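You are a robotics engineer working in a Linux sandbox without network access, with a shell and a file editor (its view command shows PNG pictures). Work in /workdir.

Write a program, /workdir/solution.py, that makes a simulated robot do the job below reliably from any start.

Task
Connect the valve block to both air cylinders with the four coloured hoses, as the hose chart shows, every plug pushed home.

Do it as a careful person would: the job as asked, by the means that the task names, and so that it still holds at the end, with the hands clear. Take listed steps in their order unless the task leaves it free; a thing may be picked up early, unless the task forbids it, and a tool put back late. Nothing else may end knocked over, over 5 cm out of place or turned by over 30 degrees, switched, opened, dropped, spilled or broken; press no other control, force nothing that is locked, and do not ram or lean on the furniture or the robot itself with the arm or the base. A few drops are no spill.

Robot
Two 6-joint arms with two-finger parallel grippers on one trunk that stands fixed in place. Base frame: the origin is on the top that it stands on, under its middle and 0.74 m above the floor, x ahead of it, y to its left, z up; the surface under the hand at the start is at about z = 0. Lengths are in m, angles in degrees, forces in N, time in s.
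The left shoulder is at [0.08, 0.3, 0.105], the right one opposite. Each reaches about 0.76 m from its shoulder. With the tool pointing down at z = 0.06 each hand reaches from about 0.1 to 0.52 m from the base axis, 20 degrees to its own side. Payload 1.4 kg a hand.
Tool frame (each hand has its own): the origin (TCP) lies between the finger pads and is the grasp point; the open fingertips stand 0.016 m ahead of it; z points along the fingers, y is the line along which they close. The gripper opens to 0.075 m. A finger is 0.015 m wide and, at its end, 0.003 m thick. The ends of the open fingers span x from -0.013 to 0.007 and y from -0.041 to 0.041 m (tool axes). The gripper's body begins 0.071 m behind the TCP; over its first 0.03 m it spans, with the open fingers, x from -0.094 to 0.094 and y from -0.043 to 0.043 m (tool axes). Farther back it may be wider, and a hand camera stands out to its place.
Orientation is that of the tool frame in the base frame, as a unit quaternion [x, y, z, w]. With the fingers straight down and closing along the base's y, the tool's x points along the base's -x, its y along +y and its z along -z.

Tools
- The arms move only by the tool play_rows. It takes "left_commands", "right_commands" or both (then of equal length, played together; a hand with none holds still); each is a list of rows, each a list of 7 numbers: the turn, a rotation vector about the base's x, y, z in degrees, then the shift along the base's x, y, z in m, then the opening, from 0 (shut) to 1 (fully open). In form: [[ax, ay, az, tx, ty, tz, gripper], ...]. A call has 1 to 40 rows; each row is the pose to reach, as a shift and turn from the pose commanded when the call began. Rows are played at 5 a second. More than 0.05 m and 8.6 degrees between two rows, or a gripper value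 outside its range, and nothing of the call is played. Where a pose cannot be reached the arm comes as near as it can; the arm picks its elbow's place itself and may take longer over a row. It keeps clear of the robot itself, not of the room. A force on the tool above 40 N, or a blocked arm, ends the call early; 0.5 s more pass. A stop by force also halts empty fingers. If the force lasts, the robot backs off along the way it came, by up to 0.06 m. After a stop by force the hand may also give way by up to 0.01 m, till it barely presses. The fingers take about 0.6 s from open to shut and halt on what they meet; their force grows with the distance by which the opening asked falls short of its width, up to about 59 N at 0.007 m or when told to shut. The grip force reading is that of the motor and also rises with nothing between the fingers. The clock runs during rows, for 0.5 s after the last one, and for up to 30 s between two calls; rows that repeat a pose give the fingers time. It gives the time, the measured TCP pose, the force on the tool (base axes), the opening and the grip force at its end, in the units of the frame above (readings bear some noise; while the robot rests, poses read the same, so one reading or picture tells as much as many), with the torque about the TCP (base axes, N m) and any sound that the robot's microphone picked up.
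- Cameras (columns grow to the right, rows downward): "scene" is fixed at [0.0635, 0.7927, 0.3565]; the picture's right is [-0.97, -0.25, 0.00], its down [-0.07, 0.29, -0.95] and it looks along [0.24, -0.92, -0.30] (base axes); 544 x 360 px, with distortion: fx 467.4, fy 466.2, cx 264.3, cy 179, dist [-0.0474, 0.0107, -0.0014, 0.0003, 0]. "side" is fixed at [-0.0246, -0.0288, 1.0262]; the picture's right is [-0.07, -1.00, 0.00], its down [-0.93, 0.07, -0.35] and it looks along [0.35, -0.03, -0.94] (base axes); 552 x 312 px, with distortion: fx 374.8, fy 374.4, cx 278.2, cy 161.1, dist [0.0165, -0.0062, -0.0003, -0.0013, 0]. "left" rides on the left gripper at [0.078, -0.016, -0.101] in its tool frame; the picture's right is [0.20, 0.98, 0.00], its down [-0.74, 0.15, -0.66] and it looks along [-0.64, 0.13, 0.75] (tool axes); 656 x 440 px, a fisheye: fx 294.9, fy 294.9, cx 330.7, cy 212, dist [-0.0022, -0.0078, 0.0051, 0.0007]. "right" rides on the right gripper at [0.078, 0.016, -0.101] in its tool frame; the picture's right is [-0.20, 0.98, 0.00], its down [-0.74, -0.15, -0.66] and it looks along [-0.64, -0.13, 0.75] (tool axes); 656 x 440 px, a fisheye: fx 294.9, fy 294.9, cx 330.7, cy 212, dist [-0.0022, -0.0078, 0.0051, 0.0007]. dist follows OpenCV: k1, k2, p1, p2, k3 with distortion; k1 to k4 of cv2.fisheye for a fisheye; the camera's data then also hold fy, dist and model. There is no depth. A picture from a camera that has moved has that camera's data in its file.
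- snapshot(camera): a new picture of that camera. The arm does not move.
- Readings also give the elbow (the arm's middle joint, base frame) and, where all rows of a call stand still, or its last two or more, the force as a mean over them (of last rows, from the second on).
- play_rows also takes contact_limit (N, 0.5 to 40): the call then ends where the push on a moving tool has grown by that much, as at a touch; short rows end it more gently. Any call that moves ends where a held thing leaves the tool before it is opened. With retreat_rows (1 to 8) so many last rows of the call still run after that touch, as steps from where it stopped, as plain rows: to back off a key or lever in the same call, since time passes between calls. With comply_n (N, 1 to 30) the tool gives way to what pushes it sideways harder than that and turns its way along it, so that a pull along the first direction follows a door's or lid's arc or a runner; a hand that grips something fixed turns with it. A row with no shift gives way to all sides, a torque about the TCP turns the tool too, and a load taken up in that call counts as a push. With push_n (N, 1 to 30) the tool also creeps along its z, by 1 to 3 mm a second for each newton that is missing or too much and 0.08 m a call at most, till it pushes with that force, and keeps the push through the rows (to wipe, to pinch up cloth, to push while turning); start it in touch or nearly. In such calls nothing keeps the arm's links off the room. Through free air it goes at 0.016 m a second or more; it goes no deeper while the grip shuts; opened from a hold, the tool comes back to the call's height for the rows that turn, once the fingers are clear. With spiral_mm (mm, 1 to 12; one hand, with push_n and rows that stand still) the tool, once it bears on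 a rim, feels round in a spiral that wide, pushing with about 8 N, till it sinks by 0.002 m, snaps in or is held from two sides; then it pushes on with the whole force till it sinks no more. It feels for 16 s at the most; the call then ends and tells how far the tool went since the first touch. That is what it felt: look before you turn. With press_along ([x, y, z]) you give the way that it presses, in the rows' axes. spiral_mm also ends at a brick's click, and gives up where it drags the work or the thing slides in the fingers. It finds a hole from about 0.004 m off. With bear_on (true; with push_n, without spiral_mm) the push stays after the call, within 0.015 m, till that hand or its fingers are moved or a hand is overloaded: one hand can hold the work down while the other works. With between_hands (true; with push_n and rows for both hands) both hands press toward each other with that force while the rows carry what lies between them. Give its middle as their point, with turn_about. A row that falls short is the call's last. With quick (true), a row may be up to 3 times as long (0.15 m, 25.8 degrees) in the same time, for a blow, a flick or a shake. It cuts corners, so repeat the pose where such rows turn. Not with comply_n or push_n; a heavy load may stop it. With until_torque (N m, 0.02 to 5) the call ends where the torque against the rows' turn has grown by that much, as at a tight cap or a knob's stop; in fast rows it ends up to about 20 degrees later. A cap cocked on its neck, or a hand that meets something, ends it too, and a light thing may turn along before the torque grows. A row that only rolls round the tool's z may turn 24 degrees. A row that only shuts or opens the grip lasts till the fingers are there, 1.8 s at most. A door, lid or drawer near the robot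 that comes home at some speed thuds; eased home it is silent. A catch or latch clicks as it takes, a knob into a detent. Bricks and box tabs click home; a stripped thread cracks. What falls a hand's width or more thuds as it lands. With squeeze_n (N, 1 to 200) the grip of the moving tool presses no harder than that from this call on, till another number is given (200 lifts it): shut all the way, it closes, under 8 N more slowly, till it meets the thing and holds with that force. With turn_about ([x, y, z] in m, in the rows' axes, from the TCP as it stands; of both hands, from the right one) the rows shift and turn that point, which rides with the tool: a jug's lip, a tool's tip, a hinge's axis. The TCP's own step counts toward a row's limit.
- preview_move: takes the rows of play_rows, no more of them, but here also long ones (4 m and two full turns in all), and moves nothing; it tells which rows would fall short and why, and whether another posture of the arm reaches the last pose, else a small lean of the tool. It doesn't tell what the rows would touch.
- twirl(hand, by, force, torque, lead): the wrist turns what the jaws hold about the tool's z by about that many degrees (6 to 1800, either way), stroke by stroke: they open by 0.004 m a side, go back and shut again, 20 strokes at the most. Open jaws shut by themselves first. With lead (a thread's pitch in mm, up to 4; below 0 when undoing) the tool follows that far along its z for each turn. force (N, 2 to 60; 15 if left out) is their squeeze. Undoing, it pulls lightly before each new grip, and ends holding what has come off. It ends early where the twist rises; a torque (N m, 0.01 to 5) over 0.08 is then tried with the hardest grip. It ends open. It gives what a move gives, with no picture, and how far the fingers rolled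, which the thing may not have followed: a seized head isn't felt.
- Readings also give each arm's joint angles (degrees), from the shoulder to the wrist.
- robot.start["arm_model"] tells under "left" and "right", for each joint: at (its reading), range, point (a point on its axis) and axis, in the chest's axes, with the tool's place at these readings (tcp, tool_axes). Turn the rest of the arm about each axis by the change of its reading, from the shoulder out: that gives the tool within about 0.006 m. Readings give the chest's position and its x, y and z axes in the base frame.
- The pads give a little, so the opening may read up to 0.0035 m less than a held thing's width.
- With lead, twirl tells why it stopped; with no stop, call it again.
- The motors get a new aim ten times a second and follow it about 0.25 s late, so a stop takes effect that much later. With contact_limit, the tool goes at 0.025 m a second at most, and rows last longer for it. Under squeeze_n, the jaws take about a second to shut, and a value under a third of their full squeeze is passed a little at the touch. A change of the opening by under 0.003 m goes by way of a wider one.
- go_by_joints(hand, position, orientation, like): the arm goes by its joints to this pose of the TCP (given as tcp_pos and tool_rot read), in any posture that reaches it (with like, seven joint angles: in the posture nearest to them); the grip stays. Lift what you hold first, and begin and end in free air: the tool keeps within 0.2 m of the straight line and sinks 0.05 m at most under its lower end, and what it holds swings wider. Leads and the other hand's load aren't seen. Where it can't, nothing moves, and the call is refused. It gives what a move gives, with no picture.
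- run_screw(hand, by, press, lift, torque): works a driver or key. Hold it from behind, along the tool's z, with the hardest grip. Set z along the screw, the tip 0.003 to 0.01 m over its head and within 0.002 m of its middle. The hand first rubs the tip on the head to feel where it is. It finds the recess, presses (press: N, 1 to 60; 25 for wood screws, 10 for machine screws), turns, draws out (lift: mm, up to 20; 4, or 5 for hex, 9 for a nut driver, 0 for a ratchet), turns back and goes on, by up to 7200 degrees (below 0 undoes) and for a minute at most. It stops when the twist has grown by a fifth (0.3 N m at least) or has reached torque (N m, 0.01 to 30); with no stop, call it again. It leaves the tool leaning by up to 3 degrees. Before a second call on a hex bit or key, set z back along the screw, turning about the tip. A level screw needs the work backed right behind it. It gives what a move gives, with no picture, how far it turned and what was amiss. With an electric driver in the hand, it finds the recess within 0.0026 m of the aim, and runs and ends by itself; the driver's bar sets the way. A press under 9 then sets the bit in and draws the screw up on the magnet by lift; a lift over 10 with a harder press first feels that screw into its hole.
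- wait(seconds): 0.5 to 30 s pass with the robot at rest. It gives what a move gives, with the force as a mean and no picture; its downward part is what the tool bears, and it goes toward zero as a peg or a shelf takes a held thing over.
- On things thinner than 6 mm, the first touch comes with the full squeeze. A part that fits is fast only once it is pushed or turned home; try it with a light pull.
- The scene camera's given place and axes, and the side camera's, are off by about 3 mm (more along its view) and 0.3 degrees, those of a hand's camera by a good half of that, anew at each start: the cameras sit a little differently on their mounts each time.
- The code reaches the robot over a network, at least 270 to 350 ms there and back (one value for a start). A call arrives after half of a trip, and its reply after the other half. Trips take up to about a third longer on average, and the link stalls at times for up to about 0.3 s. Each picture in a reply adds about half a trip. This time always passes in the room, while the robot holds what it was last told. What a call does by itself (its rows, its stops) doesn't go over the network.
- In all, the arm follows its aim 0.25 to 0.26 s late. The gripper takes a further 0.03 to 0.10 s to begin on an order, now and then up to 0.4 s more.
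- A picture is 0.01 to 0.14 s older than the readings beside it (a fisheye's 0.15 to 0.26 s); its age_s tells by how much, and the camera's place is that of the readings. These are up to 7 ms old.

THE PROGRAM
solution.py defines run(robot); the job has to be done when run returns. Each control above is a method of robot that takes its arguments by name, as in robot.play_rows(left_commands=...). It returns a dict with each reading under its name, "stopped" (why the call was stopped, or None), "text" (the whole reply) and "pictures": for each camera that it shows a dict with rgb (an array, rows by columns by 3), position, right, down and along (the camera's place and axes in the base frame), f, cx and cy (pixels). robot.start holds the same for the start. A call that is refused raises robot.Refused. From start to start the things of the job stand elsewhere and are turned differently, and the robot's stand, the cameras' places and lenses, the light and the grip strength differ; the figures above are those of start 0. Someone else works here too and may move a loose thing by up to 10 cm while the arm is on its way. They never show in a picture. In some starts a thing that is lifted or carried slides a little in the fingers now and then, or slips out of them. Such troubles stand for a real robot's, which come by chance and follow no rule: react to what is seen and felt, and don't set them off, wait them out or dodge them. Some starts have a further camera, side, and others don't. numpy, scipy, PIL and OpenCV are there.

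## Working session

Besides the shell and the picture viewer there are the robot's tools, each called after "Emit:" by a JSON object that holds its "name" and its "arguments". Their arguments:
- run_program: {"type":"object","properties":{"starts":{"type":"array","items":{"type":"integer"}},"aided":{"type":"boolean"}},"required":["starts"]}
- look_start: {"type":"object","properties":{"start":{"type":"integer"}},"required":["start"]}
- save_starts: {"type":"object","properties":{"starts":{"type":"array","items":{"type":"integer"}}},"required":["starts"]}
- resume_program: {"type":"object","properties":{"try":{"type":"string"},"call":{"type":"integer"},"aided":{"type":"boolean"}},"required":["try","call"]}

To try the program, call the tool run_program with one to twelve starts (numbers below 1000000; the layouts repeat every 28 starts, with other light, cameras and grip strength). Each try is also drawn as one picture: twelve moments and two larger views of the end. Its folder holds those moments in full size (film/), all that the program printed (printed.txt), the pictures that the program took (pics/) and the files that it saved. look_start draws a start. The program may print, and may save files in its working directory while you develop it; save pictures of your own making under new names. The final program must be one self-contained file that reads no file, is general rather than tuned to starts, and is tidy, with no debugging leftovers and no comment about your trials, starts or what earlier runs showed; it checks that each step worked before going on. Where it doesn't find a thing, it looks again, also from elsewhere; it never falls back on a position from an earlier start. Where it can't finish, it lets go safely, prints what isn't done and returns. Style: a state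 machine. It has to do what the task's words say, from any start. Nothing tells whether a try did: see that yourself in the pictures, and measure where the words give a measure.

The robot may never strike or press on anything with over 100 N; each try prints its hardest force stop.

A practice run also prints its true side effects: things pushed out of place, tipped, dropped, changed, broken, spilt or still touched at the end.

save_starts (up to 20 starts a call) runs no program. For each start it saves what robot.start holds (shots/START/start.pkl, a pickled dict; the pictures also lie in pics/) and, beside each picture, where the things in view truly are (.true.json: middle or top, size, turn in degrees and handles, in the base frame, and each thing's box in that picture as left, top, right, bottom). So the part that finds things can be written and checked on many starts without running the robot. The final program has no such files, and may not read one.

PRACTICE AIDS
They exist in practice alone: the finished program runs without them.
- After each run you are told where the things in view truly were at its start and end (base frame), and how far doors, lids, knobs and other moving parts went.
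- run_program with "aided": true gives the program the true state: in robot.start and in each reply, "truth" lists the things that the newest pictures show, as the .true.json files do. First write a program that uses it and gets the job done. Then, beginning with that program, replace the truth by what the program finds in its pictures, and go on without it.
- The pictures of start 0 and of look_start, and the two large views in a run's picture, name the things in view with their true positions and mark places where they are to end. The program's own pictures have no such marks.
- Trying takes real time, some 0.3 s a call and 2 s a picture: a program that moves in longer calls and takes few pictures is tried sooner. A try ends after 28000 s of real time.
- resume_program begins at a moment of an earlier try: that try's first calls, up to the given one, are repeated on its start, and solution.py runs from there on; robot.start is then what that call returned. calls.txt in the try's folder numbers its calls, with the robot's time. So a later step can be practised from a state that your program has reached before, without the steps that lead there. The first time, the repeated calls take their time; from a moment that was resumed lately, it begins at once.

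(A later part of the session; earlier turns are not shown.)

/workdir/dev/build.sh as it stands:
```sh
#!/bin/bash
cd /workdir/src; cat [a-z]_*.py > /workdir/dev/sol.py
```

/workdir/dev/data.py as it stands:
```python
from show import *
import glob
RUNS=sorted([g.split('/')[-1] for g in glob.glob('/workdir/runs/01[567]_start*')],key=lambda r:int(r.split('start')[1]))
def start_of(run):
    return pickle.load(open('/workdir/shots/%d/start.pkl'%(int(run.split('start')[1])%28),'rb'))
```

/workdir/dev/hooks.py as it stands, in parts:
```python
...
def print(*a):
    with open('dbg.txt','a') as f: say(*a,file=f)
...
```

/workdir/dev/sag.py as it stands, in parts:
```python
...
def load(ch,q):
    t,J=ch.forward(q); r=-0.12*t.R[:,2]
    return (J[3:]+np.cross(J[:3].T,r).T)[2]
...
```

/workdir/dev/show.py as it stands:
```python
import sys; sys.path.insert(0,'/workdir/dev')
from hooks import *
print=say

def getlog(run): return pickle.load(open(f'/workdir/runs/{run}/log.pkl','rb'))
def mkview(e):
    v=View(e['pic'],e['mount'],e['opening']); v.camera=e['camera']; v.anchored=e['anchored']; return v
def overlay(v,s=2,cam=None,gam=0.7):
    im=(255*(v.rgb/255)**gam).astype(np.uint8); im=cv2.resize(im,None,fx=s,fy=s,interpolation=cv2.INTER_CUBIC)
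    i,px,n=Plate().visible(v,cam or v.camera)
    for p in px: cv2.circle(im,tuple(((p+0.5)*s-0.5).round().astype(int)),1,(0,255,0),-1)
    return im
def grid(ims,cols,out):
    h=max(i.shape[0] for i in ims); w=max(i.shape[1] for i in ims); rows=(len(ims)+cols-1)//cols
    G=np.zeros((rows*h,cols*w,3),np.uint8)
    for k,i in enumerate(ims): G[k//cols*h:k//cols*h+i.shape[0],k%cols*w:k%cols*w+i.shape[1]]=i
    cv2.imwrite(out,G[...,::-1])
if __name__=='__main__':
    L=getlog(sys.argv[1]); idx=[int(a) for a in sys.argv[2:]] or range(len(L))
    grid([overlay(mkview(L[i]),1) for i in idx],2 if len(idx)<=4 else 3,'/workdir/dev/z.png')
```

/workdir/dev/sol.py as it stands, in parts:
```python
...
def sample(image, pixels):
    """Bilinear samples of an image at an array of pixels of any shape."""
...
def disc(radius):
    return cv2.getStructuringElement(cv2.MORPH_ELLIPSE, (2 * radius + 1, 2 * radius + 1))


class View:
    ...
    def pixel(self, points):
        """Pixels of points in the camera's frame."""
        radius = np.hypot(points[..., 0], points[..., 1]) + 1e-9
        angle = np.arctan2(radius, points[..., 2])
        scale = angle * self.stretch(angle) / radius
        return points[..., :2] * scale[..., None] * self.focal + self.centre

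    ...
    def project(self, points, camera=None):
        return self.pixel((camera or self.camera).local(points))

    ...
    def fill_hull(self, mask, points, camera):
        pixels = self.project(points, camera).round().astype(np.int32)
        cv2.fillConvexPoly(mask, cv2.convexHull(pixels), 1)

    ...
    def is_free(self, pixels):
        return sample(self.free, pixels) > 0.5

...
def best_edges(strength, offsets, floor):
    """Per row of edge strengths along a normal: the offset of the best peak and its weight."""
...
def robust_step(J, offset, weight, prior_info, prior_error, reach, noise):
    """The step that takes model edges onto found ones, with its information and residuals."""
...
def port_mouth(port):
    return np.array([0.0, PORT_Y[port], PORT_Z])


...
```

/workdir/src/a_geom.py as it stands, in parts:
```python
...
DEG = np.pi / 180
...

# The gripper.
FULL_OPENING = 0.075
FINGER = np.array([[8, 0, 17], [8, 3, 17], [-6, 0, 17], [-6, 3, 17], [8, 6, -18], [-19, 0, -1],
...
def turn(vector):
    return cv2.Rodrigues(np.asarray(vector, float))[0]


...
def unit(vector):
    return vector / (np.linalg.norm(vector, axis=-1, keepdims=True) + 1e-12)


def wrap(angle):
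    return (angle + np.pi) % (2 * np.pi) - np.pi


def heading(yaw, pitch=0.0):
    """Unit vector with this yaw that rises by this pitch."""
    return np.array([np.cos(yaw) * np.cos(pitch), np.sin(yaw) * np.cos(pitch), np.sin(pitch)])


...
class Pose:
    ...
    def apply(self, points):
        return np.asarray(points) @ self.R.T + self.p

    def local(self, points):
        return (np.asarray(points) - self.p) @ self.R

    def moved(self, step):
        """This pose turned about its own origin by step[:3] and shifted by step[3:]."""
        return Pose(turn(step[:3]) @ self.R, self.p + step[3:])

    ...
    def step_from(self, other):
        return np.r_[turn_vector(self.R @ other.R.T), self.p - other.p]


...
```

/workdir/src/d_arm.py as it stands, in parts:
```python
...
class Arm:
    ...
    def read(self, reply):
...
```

View /workdir/dev/z.png

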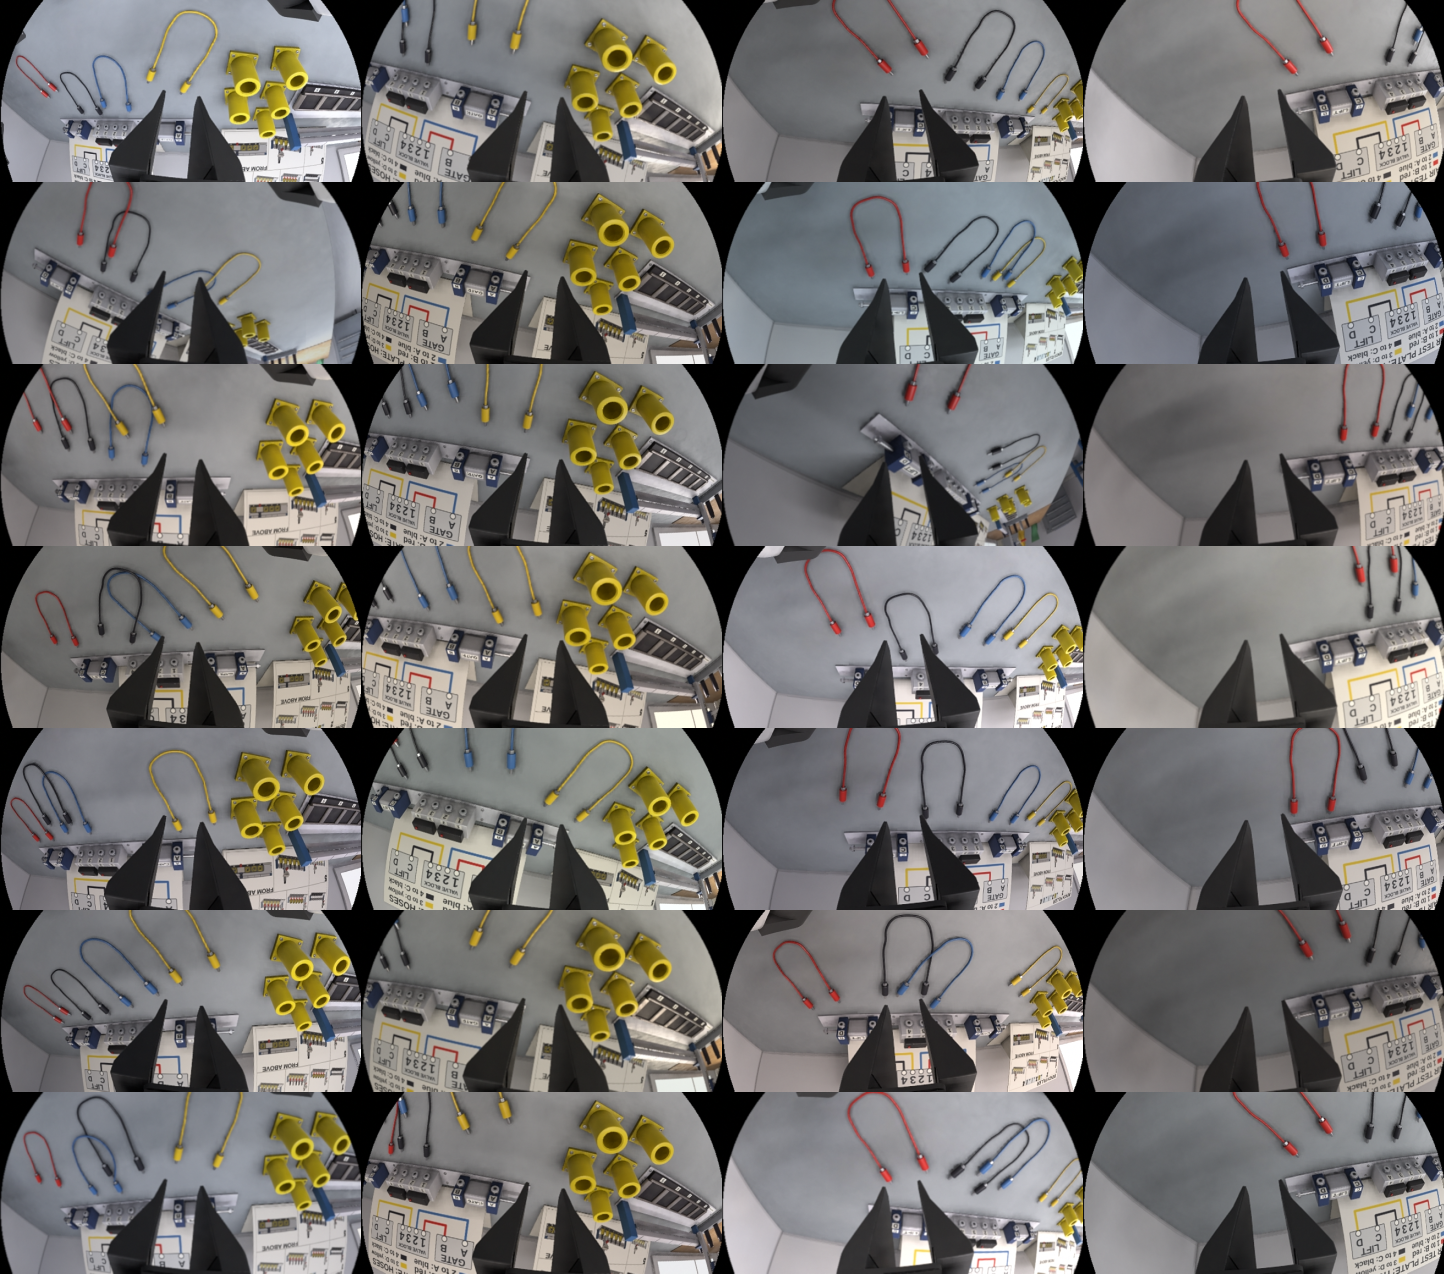

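```bash
cd /workdir/dev; cat > mkset.py <<'EOF'
from data import *
S=[]
for run in RUNS:
    L=getlog(run); P=L[-1]['plate']; yaw=np.arctan2(P.R[1,0],P.R[0,0]); T={}
    for e in L:
        for t in e['truth']:
            if 'plug' in t['name'] or 'cylinder' in t['name']: T[t['name'],tuple(t['centre'])]=t
    plugs=[(t['name'].split()[0],P.local(np.array(t['centre'])),wrap(np.radians(t['yaw']+90)-yaw)) for t in T.values() if 'plug' in t['name']]
    plugs=[(c,np.r_[(p-0.006*heading(h))[:2],0.0075],h) for c,p,h in plugs]
    cyl=[P.local(np.array(t['centre']))[:2] for t in T.values() if 'cyl' in t['name']]
    print(run[-2:],len(plugs),len(cyl),P.p[:2].round(2),round(yaw/DEG),' '.join('%s(%d,%d,%d)'%(c[0:3:2],p[0]*1e3,p[1]*1e3,h/DEG) for c,p,h in sorted(plugs,key=lambda t:(t[0],-t[1][1]))))
    for e in L:
        e=dict(e); e.update(plugs=plugs,cyl=cyl,run=run,plate=P,truth=None); S.append(e)
pickle.dump(S,open('set.pkl','wb'))
EOF
python3 mkset.py; ls -la set.pkl
```

```text
28 8 5 [ 0.46 -0.1 ] -1 ba(-49,-23,-6) ba(-57,-102,-6) bu(-66,93,-15) bu(-87,16,-15) rd(-181,-142,16) rd(-158,-219,16) yl(-137,261,-30) yl(-177,192,-30)
29 8 5 [0.39 0.01] 0 ba(-36,49,-9) ba(-50,-29,-9) bu(-132,-4,1) bu(-131,-87,0) rd(-138,-153,21) rd(-109,-227,21) yl(-115,235,2) yl(-113,156,2)
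30 8 5 [ 0.41 -0.  ] -2 ba(-116,-15,-6) ba(-125,-95,-6) bu(-108,140,11) bu(-92,63,11) rd(-177,-169,40) rd(-125,-229,40) yl(-66,312,5) yl(-57,232,5)
31 8 5 [0.39 0.01] 0 ba(-36,33,-15) ba(-51,-47,-10) bu(-91,114,-9) bu(-101,28,-14) rd(-92,-200,23) rd(-60,-273,23) yl(-109,267,-17) yl(-132,191,-17)
32 8 4 [0.43 0.  ] -46 ba(-95,-6,15) ba(-73,-83,15) bu(-64,142,-8) bu(-76,63,-8) rd(-136,-88,13) rd(-118,-164,12) yl(-196,221,15) yl(-174,143,15)
33 8 5 [0.4  0.01] 1 ba(-117,-46,19) ba(-91,-121,19) bu(-106,92,1) bu(-104,12,1) rd(-166,-152,-29) rd(-204,-222,-29) yl(-50,245,-19) yl(-78,170,-19)
34 8 5 [0.41 0.01] 1 ba(-57,-49,-23) ba(-89,-122,-23) bu(-85,107,0) bu(-86,27,0) rd(-86,-176,12) rd(-69,-254,12) yl(-52,148,-14) yl(-77,71,-12)
35 8 5 [0.4  0.01] 0 ba(-75,-21,-20) ba(-103,-96,-20) bu(-100,116,2) bu(-95,36,2) rd(-58,-215,2) rd(-55,-294,2) yl(-101,264,-5) yl(-110,184,-5)
36 8 5 [0.4  0.02] 1 ba(-128,-28,-15) ba(-145,-106,-11) bu(-69,87,-20) bu(-97,12,-20) rd(-196,-66,0) rd(-220,-164,-6) yl(-177,141,12) yl(-159,64,13)
37 8 5 [0.4  0.02] 1 ba(-86,2,3) ba(-81,-77,3) bu(-130,125,17) bu(-106,49,17) rd(-48,-210,-34) rd(-94,-275,-34) yl(-87,268,1) yl(-85,188,1)
38 8 5 [0.44 0.01] -45 ba(-122,46,-13) ba(-141,-30,-13) bu(-48,176,-1) bu(-49,96,-1) rd(-112,-235,35) rd(-65,-300,35) yl(-184,209,21) yl(-153,134,22)
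39 8 5 [0.39 0.01] 0 ba(-31,49,-1) ba(-33,-30,-1) bu(-106,96,0) bu(-107,16,-1) rd(-53,-75,2) rd(-48,-155,2) yl(-41,274,-14) yl(-62,197,-14)
40 8 4 [0.4  0.11] -1 ba(-61,-36,-24) ba(-98,-106,-19) bu(-99,90,29) bu(-58,21,33) rd(-70,-212,-14) rd(-89,-289,-14) yl(-175,214,37) yl(-126,151,37)
41 8 5 [0.41 0.02] 1 ba(-79,-52,16) ba(-55,-128,17) bu(-89,132,19) bu(-61,56,19) rd(-78,-187,-7) rd(-87,-266,-7) yl(-83,297,27) yl(-46,226,27)
42 8 4 [ 0.45 -0.1 ] -2 ba(-76,-21,20) ba(-48,-96,20) bu(-127,110,-12) bu(-145,31,-12) rd(-157,-173,15) rd(-137,-250,15) yl(-126,232,-17) yl(-150,157,-17)
43 8 4 [0.39 0.01] -1 ba(-41,-24,5) ba(-33,-104,5) bu(-107,99,16) bu(-84,22,16) rd(-142,-58,12) rd(-124,-136,12) yl(-81,230,-15) yl(-101,153,-15)
44 8 5 [ 0.4  -0.03] 1 ba(-106,-42,-8) ba(-116,-122,-7) bu(-64,-1,-8) bu(-76,-80,-8) rd(-54,-170,-1) rd(-55,-250,-1) yl(-61,303,13) yl(-41,224,13)
45 8 5 [0.41 0.11] 1 ba(-92,-59,24) ba(-59,-132,24) bu(-127,130,11) bu(-111,52,11) rd(-192,-81,38) rd(-145,-142,36) yl(-55,299,-12) yl(-73,221,-12)
46 8 5 [ 0.4  -0.04] 0 ba(-81,-16,10) ba(-67,-95,10) bu(-60,168,-3) bu(-66,88,-3) rd(-105,-190,-15) rd(-127,-268,-15) yl(-56,304,-17) yl(-80,228,-17)
47 8 5 [0.4 0. ] -2 ba(-131,-52,24) ba(-98,-125,24) bu(-77,91,-7) bu(-87,12,-7) rd(-27,-186,-4) rd(-33,-265,-4) yl(-83,296,-21) yl(-111,222,-21)
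48 8 4 [0.41 0.02] 1 ba(-69,-54,11) ba(-52,-132,11) bu(-115,94,20) bu(-85,19,20) rd(-89,-204,25) rd(-55,-276,25) yl(-166,227,19) yl(-138,151,19)
49 8 5 [0.4  0.02] 1 ba(-71,5,7) ba(-59,-73,7) bu(-169,-4,24) bu(-130,-76,18) rd(-191,-64,2) rd(-191,-140,0) yl(-104,254,-18) yl(-130,178,-18)
50 8 5 [ 0.42 -0.09] 0 ba(-101,-29,1) ba(-99,-116,0) bu(-54,4,-19) bu(-101,-79,-25) rd(-88,-232,15) rd(-67,-309,15) yl(-119,276,-26) yl(-155,204,-26)
51 8 5 [0.41 0.01] -1 ba(-65,-18,-10) ba(-79,-96,-10) bu(-152,130,31) bu(-111,61,31) rd(-142,-160,19) rd(-115,-235,20) yl(-72,247,-1) yl(-74,167,-1)
52 8 5 [0.4  0.01] 0 ba(-124,80,2) ba(-121,0,1) bu(-63,0,-1) bu(-64,-79,-1) rd(-122,-178,-25) rd(-156,-250,-25) yl(-114,240,-17) yl(-139,164,-17)
53 8 4 [0.4  0.01] 0 ba(-40,48,-11) ba(-56,-29,-11) bu(-149,4,9) bu(-136,-73,8) rd(-36,-74,-26) rd(-73,-145,-26) yl(-156,218,25) yl(-121,146,25)
54 8 5 [ 0.39 -0.  ] -2 ba(-83,-36,-25) ba(-117,-108,-25) bu(-117,22,-19) bu(-143,-52,-20) rd(-123,-181,32) rd(-80,-248,32) yl(-102,267,-4) yl(-108,187,-4)
55 8 4 [0.42 0.01] -1 ba(-89,-23,-3) ba(-94,-102,-3) bu(-151,116,4) bu(-145,36,4) rd(-119,-198,27) rd(-82,-269,27) yl(-124,253,-17) yl(-149,176,-17)
-rw-r--r-- 1 agent agent 264634732 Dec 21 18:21 set.pkl
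```

```bash
cd /workdir/dev; cat > col.py <<'EOF'
from data import *
S=pickle.load(open('set.pkl','rb'))
def table_colour(v):
    small=cv2.resize(np.log(v.rgb+6),None,fx=0.25,fy=0.25,interpolation=cv2.INTER_AREA)
    rows,cols=np.indices(small.shape[:2]); px=np.dstack([cols,rows])*4+1.5
    ray=v.ray(px)@v.camera.R.T; d=-v.camera.p[2]/np.minimum(ray[...,2],-1e-3); P=v.camera.p+ray*d[...,None]
    ok=(v.is_free(px)&(P[...,0]<-0.003)&(d<0.8)).astype(np.float32)
    mid=np.median(small[ok>0],0); dev=small-mid; chroma=np.abs(dev-dev.mean(-1,keepdims=True)).max(-1)
    base=ok*(chroma<0.09); w=base
    for k in range(3):
        bg=(cv2.GaussianBlur(small*w[...,None],(0,0),5)+1e-3*mid)/(cv2.GaussianBlur(w,(0,0),5)+1e-3)[...,None]
        w=base*((small-bg).mean(-1)>-0.1)
    return cv2.resize(bg.astype(np.float32),tuple(v.size))
F={c:[] for c in ('red','yellow','blue','black','table')}
for e in S[::2]:
    v=mkview(e); R=np.log(v.rgb+6)-table_colour(v)
    for c,p,h in e['plugs']:
        if np.linalg.norm(p-v.camera.p)>0.4: continue
        pts=p+np.outer(np.linspace(-0.008,0.008,5),heading(h)); px=v.project(pts)
        if v.is_free(px).all():
            F[c].append(sample(R,px))
            px=v.project(pts+0.02*heading(h+np.pi/2))
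            if v.is_free(px).all(): F['table'].append(sample(R,px))
for c,f in F.items():
    f=np.concatenate(f); G=np.c_[f.mean(1),f[:,0]-f[:,1],f[:,0]-f[:,2],f[:,1]-f[:,2]]
    print(c,len(f)); print(np.percentile(G,[1,5,25,50,75,95,99],axis=0).T.round(2))
EOF
python3 col.py
```

```text
red 760
[[-1.16 -0.96 -0.7  -0.54 -0.4  -0.11  0.16]
 [-0.01  0.01  0.93  1.16  1.26  1.34  1.37]
 [-0.01  0.01  0.97  1.24  1.36  1.45  1.5 ]
 [-0.02 -0.01  0.04  0.08  0.1   0.12  0.14]]
yellow 745
[[-1.09 -0.92 -0.5  -0.24 -0.11 -0.01  0.05]
 [-0.01  0.01  0.13  0.18  0.19  0.2   0.21]
 [-0.01  0.02  0.69  1.3   1.44  1.54  1.58]
 [-0.01  0.01  0.57  1.12  1.25  1.35  1.38]]
blue 905
[[-1.25 -1.06 -0.63 -0.37 -0.22 -0.05  0.04]
 [-0.39 -0.38 -0.35 -0.32 -0.24  0.    0.03]
 [-0.76 -0.74 -0.7  -0.66 -0.52 -0.    0.03]
 [-0.38 -0.37 -0.35 -0.34 -0.28 -0.    0.01]]
black 965
[[-1.67 -1.46 -1.13 -0.95 -0.81 -0.17  0.01]
 [-0.01 -0.    0.02  0.03  0.04  0.06  0.07]
 [-0.1  -0.08 -0.05 -0.03 -0.01  0.02  0.04]
 [-0.12 -0.1  -0.08 -0.06 -0.04  0.    0.01]]
table 3290
[[-0.63 -0.24 -0.07 -0.02  0.01  0.04  0.09]
 [-0.1  -0.01 -0.    0.    0.    0.01  0.12]
 [-0.22 -0.01 -0.   -0.    0.    0.01  0.62]
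 [-0.13 -0.01 -0.   -0.    0.    0.01  0.5 ]]
```

```bash
cd /workdir/dev; cat > v2.py <<'EOF'
from data import *
S=pickle.load(open('set.pkl','rb')); ims=[]
H=[e for e in S if e['tag']=='hover']
for e in H[::4][:32]:
    v=mkview(e); c,p,h=min(e['plugs'],key=lambda t:np.linalg.norm(t[1][:2]-e['tool'].p[:2]))
    u=v.project(p); im=cv2.getRectSubPix(e['pic']['rgb'],(90,90),(float(u[0]),float(u[1])))
    ims.append(cv2.resize((255*(im/255)**0.7).astype(np.uint8),None,fx=2,fy=2,interpolation=cv2.INTER_CUBIC))
print(u); grid(ims,8,'z.png')
EOF
python3 v2.py
```

```text
[322.64252864  52.5948383 ]
```

View /workdir/dev/z.png

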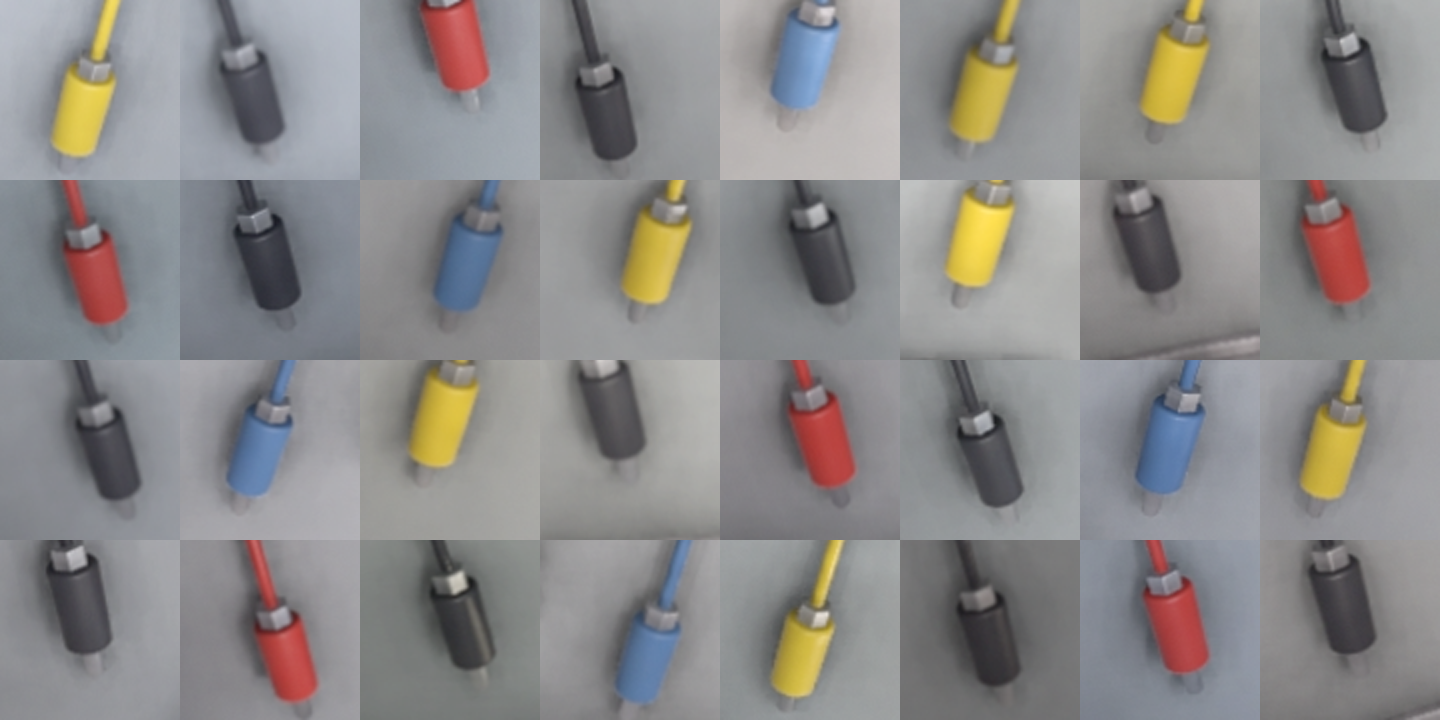

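```bash
cd /workdir; git init -q 2>/dev/null; cat > .gitignore <<'EOF'
runs
shots
pics
start0
*.pkl
*.png
__pycache__
EOF
git mv src/d_arm.py src/e_arm.py 2>/dev/null || mv src/d_arm.py src/e_arm.py; mv src/e_job.py src/g_job.py
python3 - <<'EOF'
s=open('src/a_geom.py').read()
s=s.replace("""# The gripper.
""","""# The plugs: a coloured sleeve with a metal tip ahead and a nut behind. Hues are relative to grey.
SLEEVE_RADIUS, SLEEVE_HALF, TIP_END = 0.0075, 0.015, 0.027
HUES = {"red": (0.91, -0.43, -0.48), "yellow": (0.44, 0.2, -0.64), "blue": (-0.32, -0.04, 0.36)}
COLOURS = (*HUES, "black")

# The gripper.
""")
open('src/a_geom.py','w').write(s)
EOF
cat > src/d_plug.py <<'EOF'


# ---------------------------------------------------------------- plugs

def table_colour(view):
    """The colour that the bare table has, or would have, at each pixel."""
    small = cv2.resize(np.log(view.rgb + 6), None, fx=0.25, fy=0.25, interpolation=cv2.INTER_AREA)
    pixels = np.dstack(np.indices(small.shape[:2])[::-1]) * 4 + 1.5
    rays = view.ray(pixels) @ view.camera.R.T
    distance = view.camera.p[2] / np.maximum(-rays[..., 2], 1e-3)
    table = view.is_free(pixels) & (view.camera.p[0] + rays[..., 0] * distance < -0.003) & (distance < 0.8)
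    usual = np.median(small[table] if table.sum() > 50 else small[view.is_free(pixels)], 0)
    grey = table & (np.ptp(small - usual, axis=-1) < 0.15)
    bare = grey
    for _ in range(3):
        weight = bare.astype(np.float32)
        colour = cv2.GaussianBlur(small * weight[..., None], (0, 0), 5) + 1e-3 * usual
        colour /= cv2.GaussianBlur(weight, (0, 0), 5)[..., None] + 1e-3
        bare = grey & ((small - colour).mean(-1) > -0.1)
    return np.exp(cv2.resize(colour, tuple(view.size.tolist())))


def colour_maps(ratio):
    """From colours as a ratio to grey: how much of each hose colour each one is, 0 to 1."""
    level = ratio.mean(-1)
    tint = ratio / level[..., None] - 1
    strength = np.linalg.norm(tint, axis=-1) + 1e-6
    maps = {}
    for name, hue in HUES.items():
        along = tint @ unit(np.float32(hue))
        maps[name] = np.clip(along / np.linalg.norm(hue), 0, 1) * np.clip((along / strength - 0.8) / 0.1, 0, 1)
    maps["black"] = np.clip((0.85 - level) / 0.4, 0, 1) * np.clip((0.27 - strength) / 0.1, 0, 1)
    return {name: values.astype(np.float32) for name, values in maps.items()}


def plug_pose(centre, yaw, pitch=0.0):
    """A plug's frame: the origin in the middle of its sleeve, x toward its tip."""
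    return Pose(turn(Z * yaw) @ turn(-Y * pitch), centre)


def yaw_of(pose):
    return np.arctan2(pose.R[1, 0], pose.R[0, 0])


def sleeve_outline(pose, eye):
    """Points on the sleeve's outline as seen from the eye, and the way out of it at each."""
    axis, to_eye = pose.R[:, 0], unit(eye - pose.p)
    side = unit(np.cross(axis, to_eye))
    near = np.cross(side, axis)
    points, outward = [], []
    for sign in (-1, 1):
        for share in np.linspace(-0.8, 0.8, 7):
            points.append(share * SLEEVE_HALF * axis + sign * SLEEVE_RADIUS * side)
            outward.append(sign * side)
        end = sign * axis
        bulge = -np.sign(end @ to_eye) * near
        for angle in np.radians((35, 55, 75, 105, 125, 145) if sign > 0 else (25, 40, 140, 155)):
            radial = np.cos(angle) * side + np.sin(angle) * bulge
            points.append(SLEEVE_HALF * end + SLEEVE_RADIUS * radial)
            out = np.cross(np.cross(axis, radial), to_eye)
            outward.append(unit(out) * np.sign(out @ end))
    return pose.p + np.array(points), np.array(outward)


class Plug:
    def __init__(self, colour, pose, score):
        self.colour, self.pose, self.score = colour, pose, score
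        self.place, self.yaw = pose.p, yaw_of(pose)


class Table:
    """What one view shows of the plugs and hoses on the table."""

    STEP = 0.0015
    GRID = np.stack(np.meshgrid(np.arange(-0.45, 0.0, STEP), np.arange(-0.55, 0.55, STEP), SLEEVE_RADIUS,
                                indexing="ij"), -1)[:, :, 0].astype(np.float32)
    INSIDE = np.array([[x, y, 0] for x in np.linspace(-0.009, 0.012, 6) for y in (-0.004, 0, 0.004)])
    HOSE = np.array([[[-x, y * x, -0.002] for y in np.linspace(-0.2, 0.2, 9)] for x in np.linspace(0.029, 0.05, 6)])

    def __init__(self, view, seated):
        self.view = view
        self.maps = colour_maps((view.rgb + 6) / table_colour(view))
        covered = np.zeros(view.free.shape, np.uint8)
        corners = np.array([[x, y, z] for x in (-0.032, 0.002) for y in (-0.009, 0.009) for z in (-0.009, 0.009)])
        for port in seated:
            view.fill_hull(covered, port_mouth(port) + corners, view.camera)
        self.open = view.free * (1 - covered)

    def amount(self, colour, points):
        """How much of the colour shows at each point, and whether the point is in view."""
        pixels = self.view.project(points)
        seen = sample(self.open, pixels) > 0.5
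        return sample(self.maps[colour], pixels) * seen, seen

    def sleeve_score(self, colour, pose):
        inside, seen = self.amount(colour, pose.apply(self.INSIDE))
        points, outward = sleeve_outline(pose, self.view.camera.p)
        outside, _ = self.amount(colour, points + 0.0035 * outward)
        return inside.mean() - outside.mean() if seen.mean() > 0.8 else 0.0

    def hose_score(self, colour, pose):
        amount, seen = self.amount(colour, pose.apply(self.HOSE))
        return np.where(seen.mean(1) > 0.7, np.clip(amount.max(1) / 0.6, 0, 1), 0.5).mean()

    def fit(self, colour, pose):
        view, prior = self.view, pose
        info = np.diag(np.r_[2 * DEG, 2 * DEG, 20 * DEG, 0.01, 0.01, 0.0007] ** -2.0)
        for reach in (0.006, 0.004, 0.003):
            points, outward = sleeve_outline(pose, view.camera.p)
            slopes = view.slopes(points, view.camera)
            out = np.einsum("nkj,nj->nk", slopes, outward)
            reach = max(2.5, reach * np.linalg.norm(out, axis=1).mean())
            offsets = np.linspace(-reach, reach, 25)
            line = view.project(points)[:, None] + offsets[:, None] * unit(out)[:, None]
            strength = sample(self.maps[colour], line - unit(out)[:, None]) \
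                - sample(self.maps[colour], line + unit(out)[:, None])
            offset, weight = best_edges(strength * (sample(self.open, line) > 0.5), offsets, 0.1)
            along = np.einsum("nk,nkj->nj", unit(out), slopes)
            J = np.c_[np.cross(points - pose.p, along), along]
            pose = pose.moved(robust_step(J, offset, weight, info, pose.step_from(prior), reach, 0.8)[0])
        return plug_pose(np.r_[pose.p[:2], SLEEVE_RADIUS], yaw_of(pose))

    def plugs(self, reach=0.45):
        pixels = self.view.project(self.GRID)
        to_eye = self.view.camera.p - self.GRID
        distance = np.linalg.norm(to_eye, axis=-1)
        seen = sample(self.open, pixels) * (distance < reach) * (to_eye[..., 2] > 0.35 * distance)
        found = []
        for colour in COLOURS:
            flat = sample(self.maps[colour], pixels) * seen
            thick = cv2.GaussianBlur(flat, (0, 0), 3)
            peaks = (thick > 0.5) & (thick >= cv2.dilate(thick, disc(5))) & (cv2.blur(flat, (37, 37)) < 0.45)
            plugs = [self.plug_at(colour, centre) for centre in self.GRID[peaks][np.argsort(-thick[peaks])[:25]]]
            for plug in sorted(filter(None, plugs), key=lambda p: -p.score):
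                if all(np.linalg.norm(plug.place - p.place) > 0.013 for p in found if p.colour == colour):
                    found.append(plug)
        return found

    def plug_at(self, colour, centre):
        poses = [plug_pose(centre + shift * heading(yaw), yaw)
                 for yaw in np.arange(12) * 15 * DEG for shift in (-0.007, 0, 0.007)]
        pose = max(poses, key=lambda p: self.sleeve_score(colour, p))
        if self.sleeve_score(colour, pose) < 0.3:
            return None
        pose = self.fit(colour, pose)
        hose, pose = max(((self.hose_score(colour, p), p) for p in (pose, plug_pose(pose.p, yaw_of(pose) + np.pi))),
                         key=lambda pair: pair[0])
        pose = self.fit(colour, pose)
        score = self.sleeve_score(colour, pose)
        return Plug(colour, pose, score + 0.3 * hose) if score > 0.5 and hose > 0.4 else None
EOF
bash dev/build.sh; cd dev; cat > det.py <<'EOF'
from data import *
S=pickle.load(open('set.pkl','rb')); t=time.time(); byrun={}
for i,e in enumerate(S):
    v=mkview(e); T=Table(v,()); e['det']=T.plugs(); e['i']=i; byrun.setdefault(e['run'],[]).append(e)
    e['vis']=[T.amount(c,plug_pose(p,h).apply(Table.INSIDE*1.6))[1].all() and np.linalg.norm(p-v.camera.p)<0.43 and (v.camera.p-p)[2]>0.38*np.linalg.norm(p-v.camera.p) for c,p,h in e['plugs']]
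print('time',(time.time()-t)/len(S)); E={'hover':[],'far':[]}; miss=[]; fp=[]; n=0; sc=[]
for run,L in byrun.items():
    A=[];B=[]
    for e in L:
        for d in e['det']:
            c,p,h=min((t for t in e['plugs'] if t[0]==d.colour),key=lambda t:np.linalg.norm(t[1]-d.place))
            if np.linalg.norm(p-d.place)<0.02: A.append(p[:2]);B.append(d.place[:2])
    a=np.array(A)@[1,1j]; b=np.array(B)@[1,1j]; r=np.vdot(a-a.mean(),b-b.mean()); r/=abs(r); f=lambda p:(complex(*p[:2])-a.mean())*r+b.mean()
    for e in L:
        used=set()
        for k,(c,p,h) in enumerate(e['plugs']):
            z=f(p); m=[d for d in e['det'] if d.colour==c and abs(complex(*d.place[:2])-z)<0.012]
            n+=e['vis'][k]
            if m:
                d=m[0]; used.add(id(d)); w=(complex(*d.place[:2])-z)/np.exp(1j*h); dy=wrap(d.yaw-h-np.angle(r))/DEG; sc.append(d.score)
                E['hover' if np.linalg.norm(p-e['camera'].p)<0.22 else 'far'].append((w.real*1e3,w.imag*1e3,dy,COLOURS.index(c)))
                if abs(dy)>15: print('yaw',e['i'],c,round(dy),mm(p))
            elif e['vis'][k]: miss.append((e['i'],c,mm(p)[:2].tolist()))
        fp+=[(e['i'],d.colour,mm(d.place)[:2].tolist(),round(float(d.score),2)) for d in e['det'] if id(d) not in used]
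for k,v in E.items():
    v=np.array(v); print(k,len(v),np.percentile(v[:,:3],[1,16,50,84,99],axis=0).T.round(1).tolist(),[v[v[:,3]==c,0].mean().round(1) for c in range(4)])
print('score',np.percentile(sc,[1,5,50]));print('miss',len(miss),'of',n,miss[:25]); print('fp',len(fp),fp[:25])
EOF
python3 det.py
```

```text
time 1.4325878979729825
yaw 10 blue 67 [-66.8  94.    7.5]
yaw 11 black 150 [-36.7  49.6   7.5]
yaw 15 red -87 [-138.4 -153.1    7.5]
yaw 42 blue -40 [-101.9   28.2    7.5]
yaw 52 red -85 [-119.  -164.9    7.5]
yaw 60 black 19 [-117.6  -46.     7.5]
yaw 61 black 17 [ -91.4 -121.3    7.5]
yaw 72 black -15 [-57.5 -49.8   7.5]
yaw 72 black -16 [ -89.4 -122.4    7.5]
yaw 74 black -16 [-57.5 -49.8   7.5]
yaw 89 yellow -81 [-177.9  141.7    7.5]
yaw 94 black -28 [-145.9 -106.5    7.5]
yaw 100 black -29 [-81.9 -77.6   7.5]
yaw 103 black 17 [-86.6   2.4   7.5]
yaw 117 black -19 [-122.9   46.9    7.5]
yaw 121 black 19 [-31.9  49.9   7.5]
yaw 134 black -17 [-61.2 -36.9   7.5]
yaw 150 black 16 [-79.4 -52.7   7.5]
yaw 155 black -17 [-76.8 -21.7   7.5]
yaw 177 black -48 [-106.2  -42.4    7.5]
yaw 197 black -28 [-81.8 -16.2   7.5]
yaw 198 black -15 [-81.8 -16.2   7.5]
yaw 206 black 16 [-131.4  -52.4    7.5]
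yaw 210 black -24 [ -98.2 -125.4    7.5]
yaw 224 blue 21 [-85.9  19.9   7.5]
yaw 255 black 15 [-79.8 -96.4   7.5]
yaw 263 black -166 [-121.1    0.9    7.5]
yaw 265 black -172 [-121.1    0.9    7.5]
yaw 269 black -179 [-121.1    0.9    7.5]
yaw 274 blue -45 [-149.1    4.9    7.5]
yaw 279 black -21 [-56.8 -29.3   7.5]
yaw 298 red 97 [ -82.9 -269.5    7.5]
yaw 300 black 16 [ -94.5 -102.5    7.5]
yaw 301 black 20 [-89.9 -23.5   7.5]
hover 342 [[-3.5, -1.8, -0.9, 0.0, 7.5], [-3.4, -0.8, 0.0, 0.8, 1.9], [-69.6, -0.9, -0.3, 0.5, 9.9]] [np.float64(-1.0), np.float64(-0.3), np.float64(-0.5), np.float64(-0.6)]
far 1188 [[-4.5, -2.0, -0.8, 3.2, 7.4], [-5.9, -1.3, 0.0, 1.5, 4.1], [-16.1, -2.0, -0.1, 1.9, 14.8]] [np.float64(0.4), np.float64(0.0), np.float64(0.3), np.float64(-0.6)]
score [0.85342472 0.96176711 1.18022817]
miss 23 of 1366 [(19, 'red', [-109.1, -227.9]), (20, 'black', [-36.7, 49.6]), (28, 'black', [-116.1, -15.9]), (31, 'blue', [-92.5, 63.0]), (37, 'yellow', [-132.8, 191.5]), (40, 'blue', [-101.9, 28.2]), (42, 'black', [-36.9, 33.3]), (135, 'black', [-98.6, -106.8]), (165, 'red', [-124.2, -136.2]), (179, 'black', [-116.1, -122.3]), (180, 'black', [-116.1, -122.3]), (186, 'black', [-92.3, -59.5]), (188, 'black', [-59.5, -132.1]), (198, 'black', [-67.4, -95.3]), (242, 'black', [-101.8, -29.8]), (265, 'blue', [-63.1, 0.3]), (267, 'blue', [-63.1, 0.3]), (268, 'blue', [-63.1, 0.3]), (280, 'blue', [-136.6, -73.9]), (297, 'black', [-89.9, -23.5]), (300, 'blue', [-146.0, 36.7]), (303, 'black', [-89.9, -23.5]), (303, 'black', [-94.5, -102.5])]
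fp 124 [(1, 'black', [-126.7, 555.2], 0.97), (2, 'black', [-126.1, 552.4], 0.88), (6, 'black', [-325.1, -328.9], 0.67), (17, 'black', [-67.9, 46.3], 0.9), (17, 'black', [-271.7, -414.7], 0.86), (20, 'black', [-180.9, -19.6], 0.83), (23, 'black', [-273.2, 322.9], 0.97), (24, 'black', [-110.7, 549.9], 0.87), (25, 'blue', [-12.0, 566.7], 0.92), (31, 'black', [-90.8, 32.6], 0.86), (34, 'black', [-268.4, 386.1], 1.22), (34, 'black', [-263.3, 350.1], 1.19), (35, 'black', [-109.7, 550.5], 0.98), (35, 'black', [-16.1, 530.0], 0.83), (36, 'yellow', [-158.2, 400.2], 0.85), (37, 'black', [-71.9, -46.3], 0.93), (44, 'black', [-160.7, -105.8], 0.81), (45, 'black', [-451.8, 29.9], 0.8), (45, 'black', [-151.1, -102.4], 0.8), (48, 'yellow', [-30.4, 438.7], 0.95), (49, 'black', [-128.2, -102.3], 0.75), (50, 'black', [-145.0, -109.3], 0.87), (53, 'black', [-85.4, -402.0], 0.9), (53, 'black', [-77.4, 125.0], 0.85), (56, 'black', [-111.0, 551.5], 0.71)]
```

```bash
cd /workdir/dev; cat > v3.py <<'EOF'
from data import *
S=pickle.load(open('set.pkl','rb')); ims=[]
C=dict(red=(255,0,255),yellow=(255,128,0),blue=(0,255,255),black=(0,255,0))
def tile(i,c,xy,w=90,s=2):
    e=S[i]; v=mkview(e); T=Table(v,()); u=v.project(np.r_[np.array(xy)/1000,0.0075]); uu=(float(u[0]),float(u[1]))
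    im=cv2.resize((255*(cv2.getRectSubPix(e['pic']['rgb'],(w,w),uu)/255)**0.7).astype(np.uint8),None,fx=s,fy=s,interpolation=cv2.INTER_CUBIC)
    m=cv2.resize((255*cv2.getRectSubPix(T.maps[c]*T.open,(w,w),uu)).astype(np.uint8),None,fx=s,fy=s); m=np.dstack([m]*3)
    for d in T.plugs():
        for p in v.project(np.r_[sleeve_outline(d.pose,v.camera.p)[0],[d.pose.apply(X*0.027)]]): cv2.circle(im,tuple(((p-u+w/2)*s).astype(int)),1,C[d.colour],-1)
    cv2.putText(m,'%d %s'%(i,c),(2,12),0,0.45,(255,255,0)); return np.vstack([im,m])
grid([tile(*a) for a in eval(sys.argv[1])],8,'z.png')
EOF
python3 v3.py "[(10,'blue',(-67,94)),(11,'black',(-37,50)),(15,'red',(-138,-153)),(42,'blue',(-102,28)),(60,'black',(-118,-46)),(72,'black',(-58,-50)),(177,'black',(-106,-42)),(263,'black',(-121,1)),(298,'red',(-83,-270)),(20,'black',(-37,50)),(28,'black',(-116,-16)),(31,'blue',(-92,63)),(179,'black',(-116,-122)),(186,'black',(-92,-60)),(265,'blue',(-63,0)),(303,'black',(-90,-23)),(17,'black',(-68,46)),(20,'black',(-181,-20)),(23,'black',(-273,323)),(31,'black',(-91,33)),(34,'black',(-268,386)),(36,'yellow',(-158,400)),(44,'black',(-160,-106)),(53,'black',(-85,-402))]"
```

```text
(no output)
```

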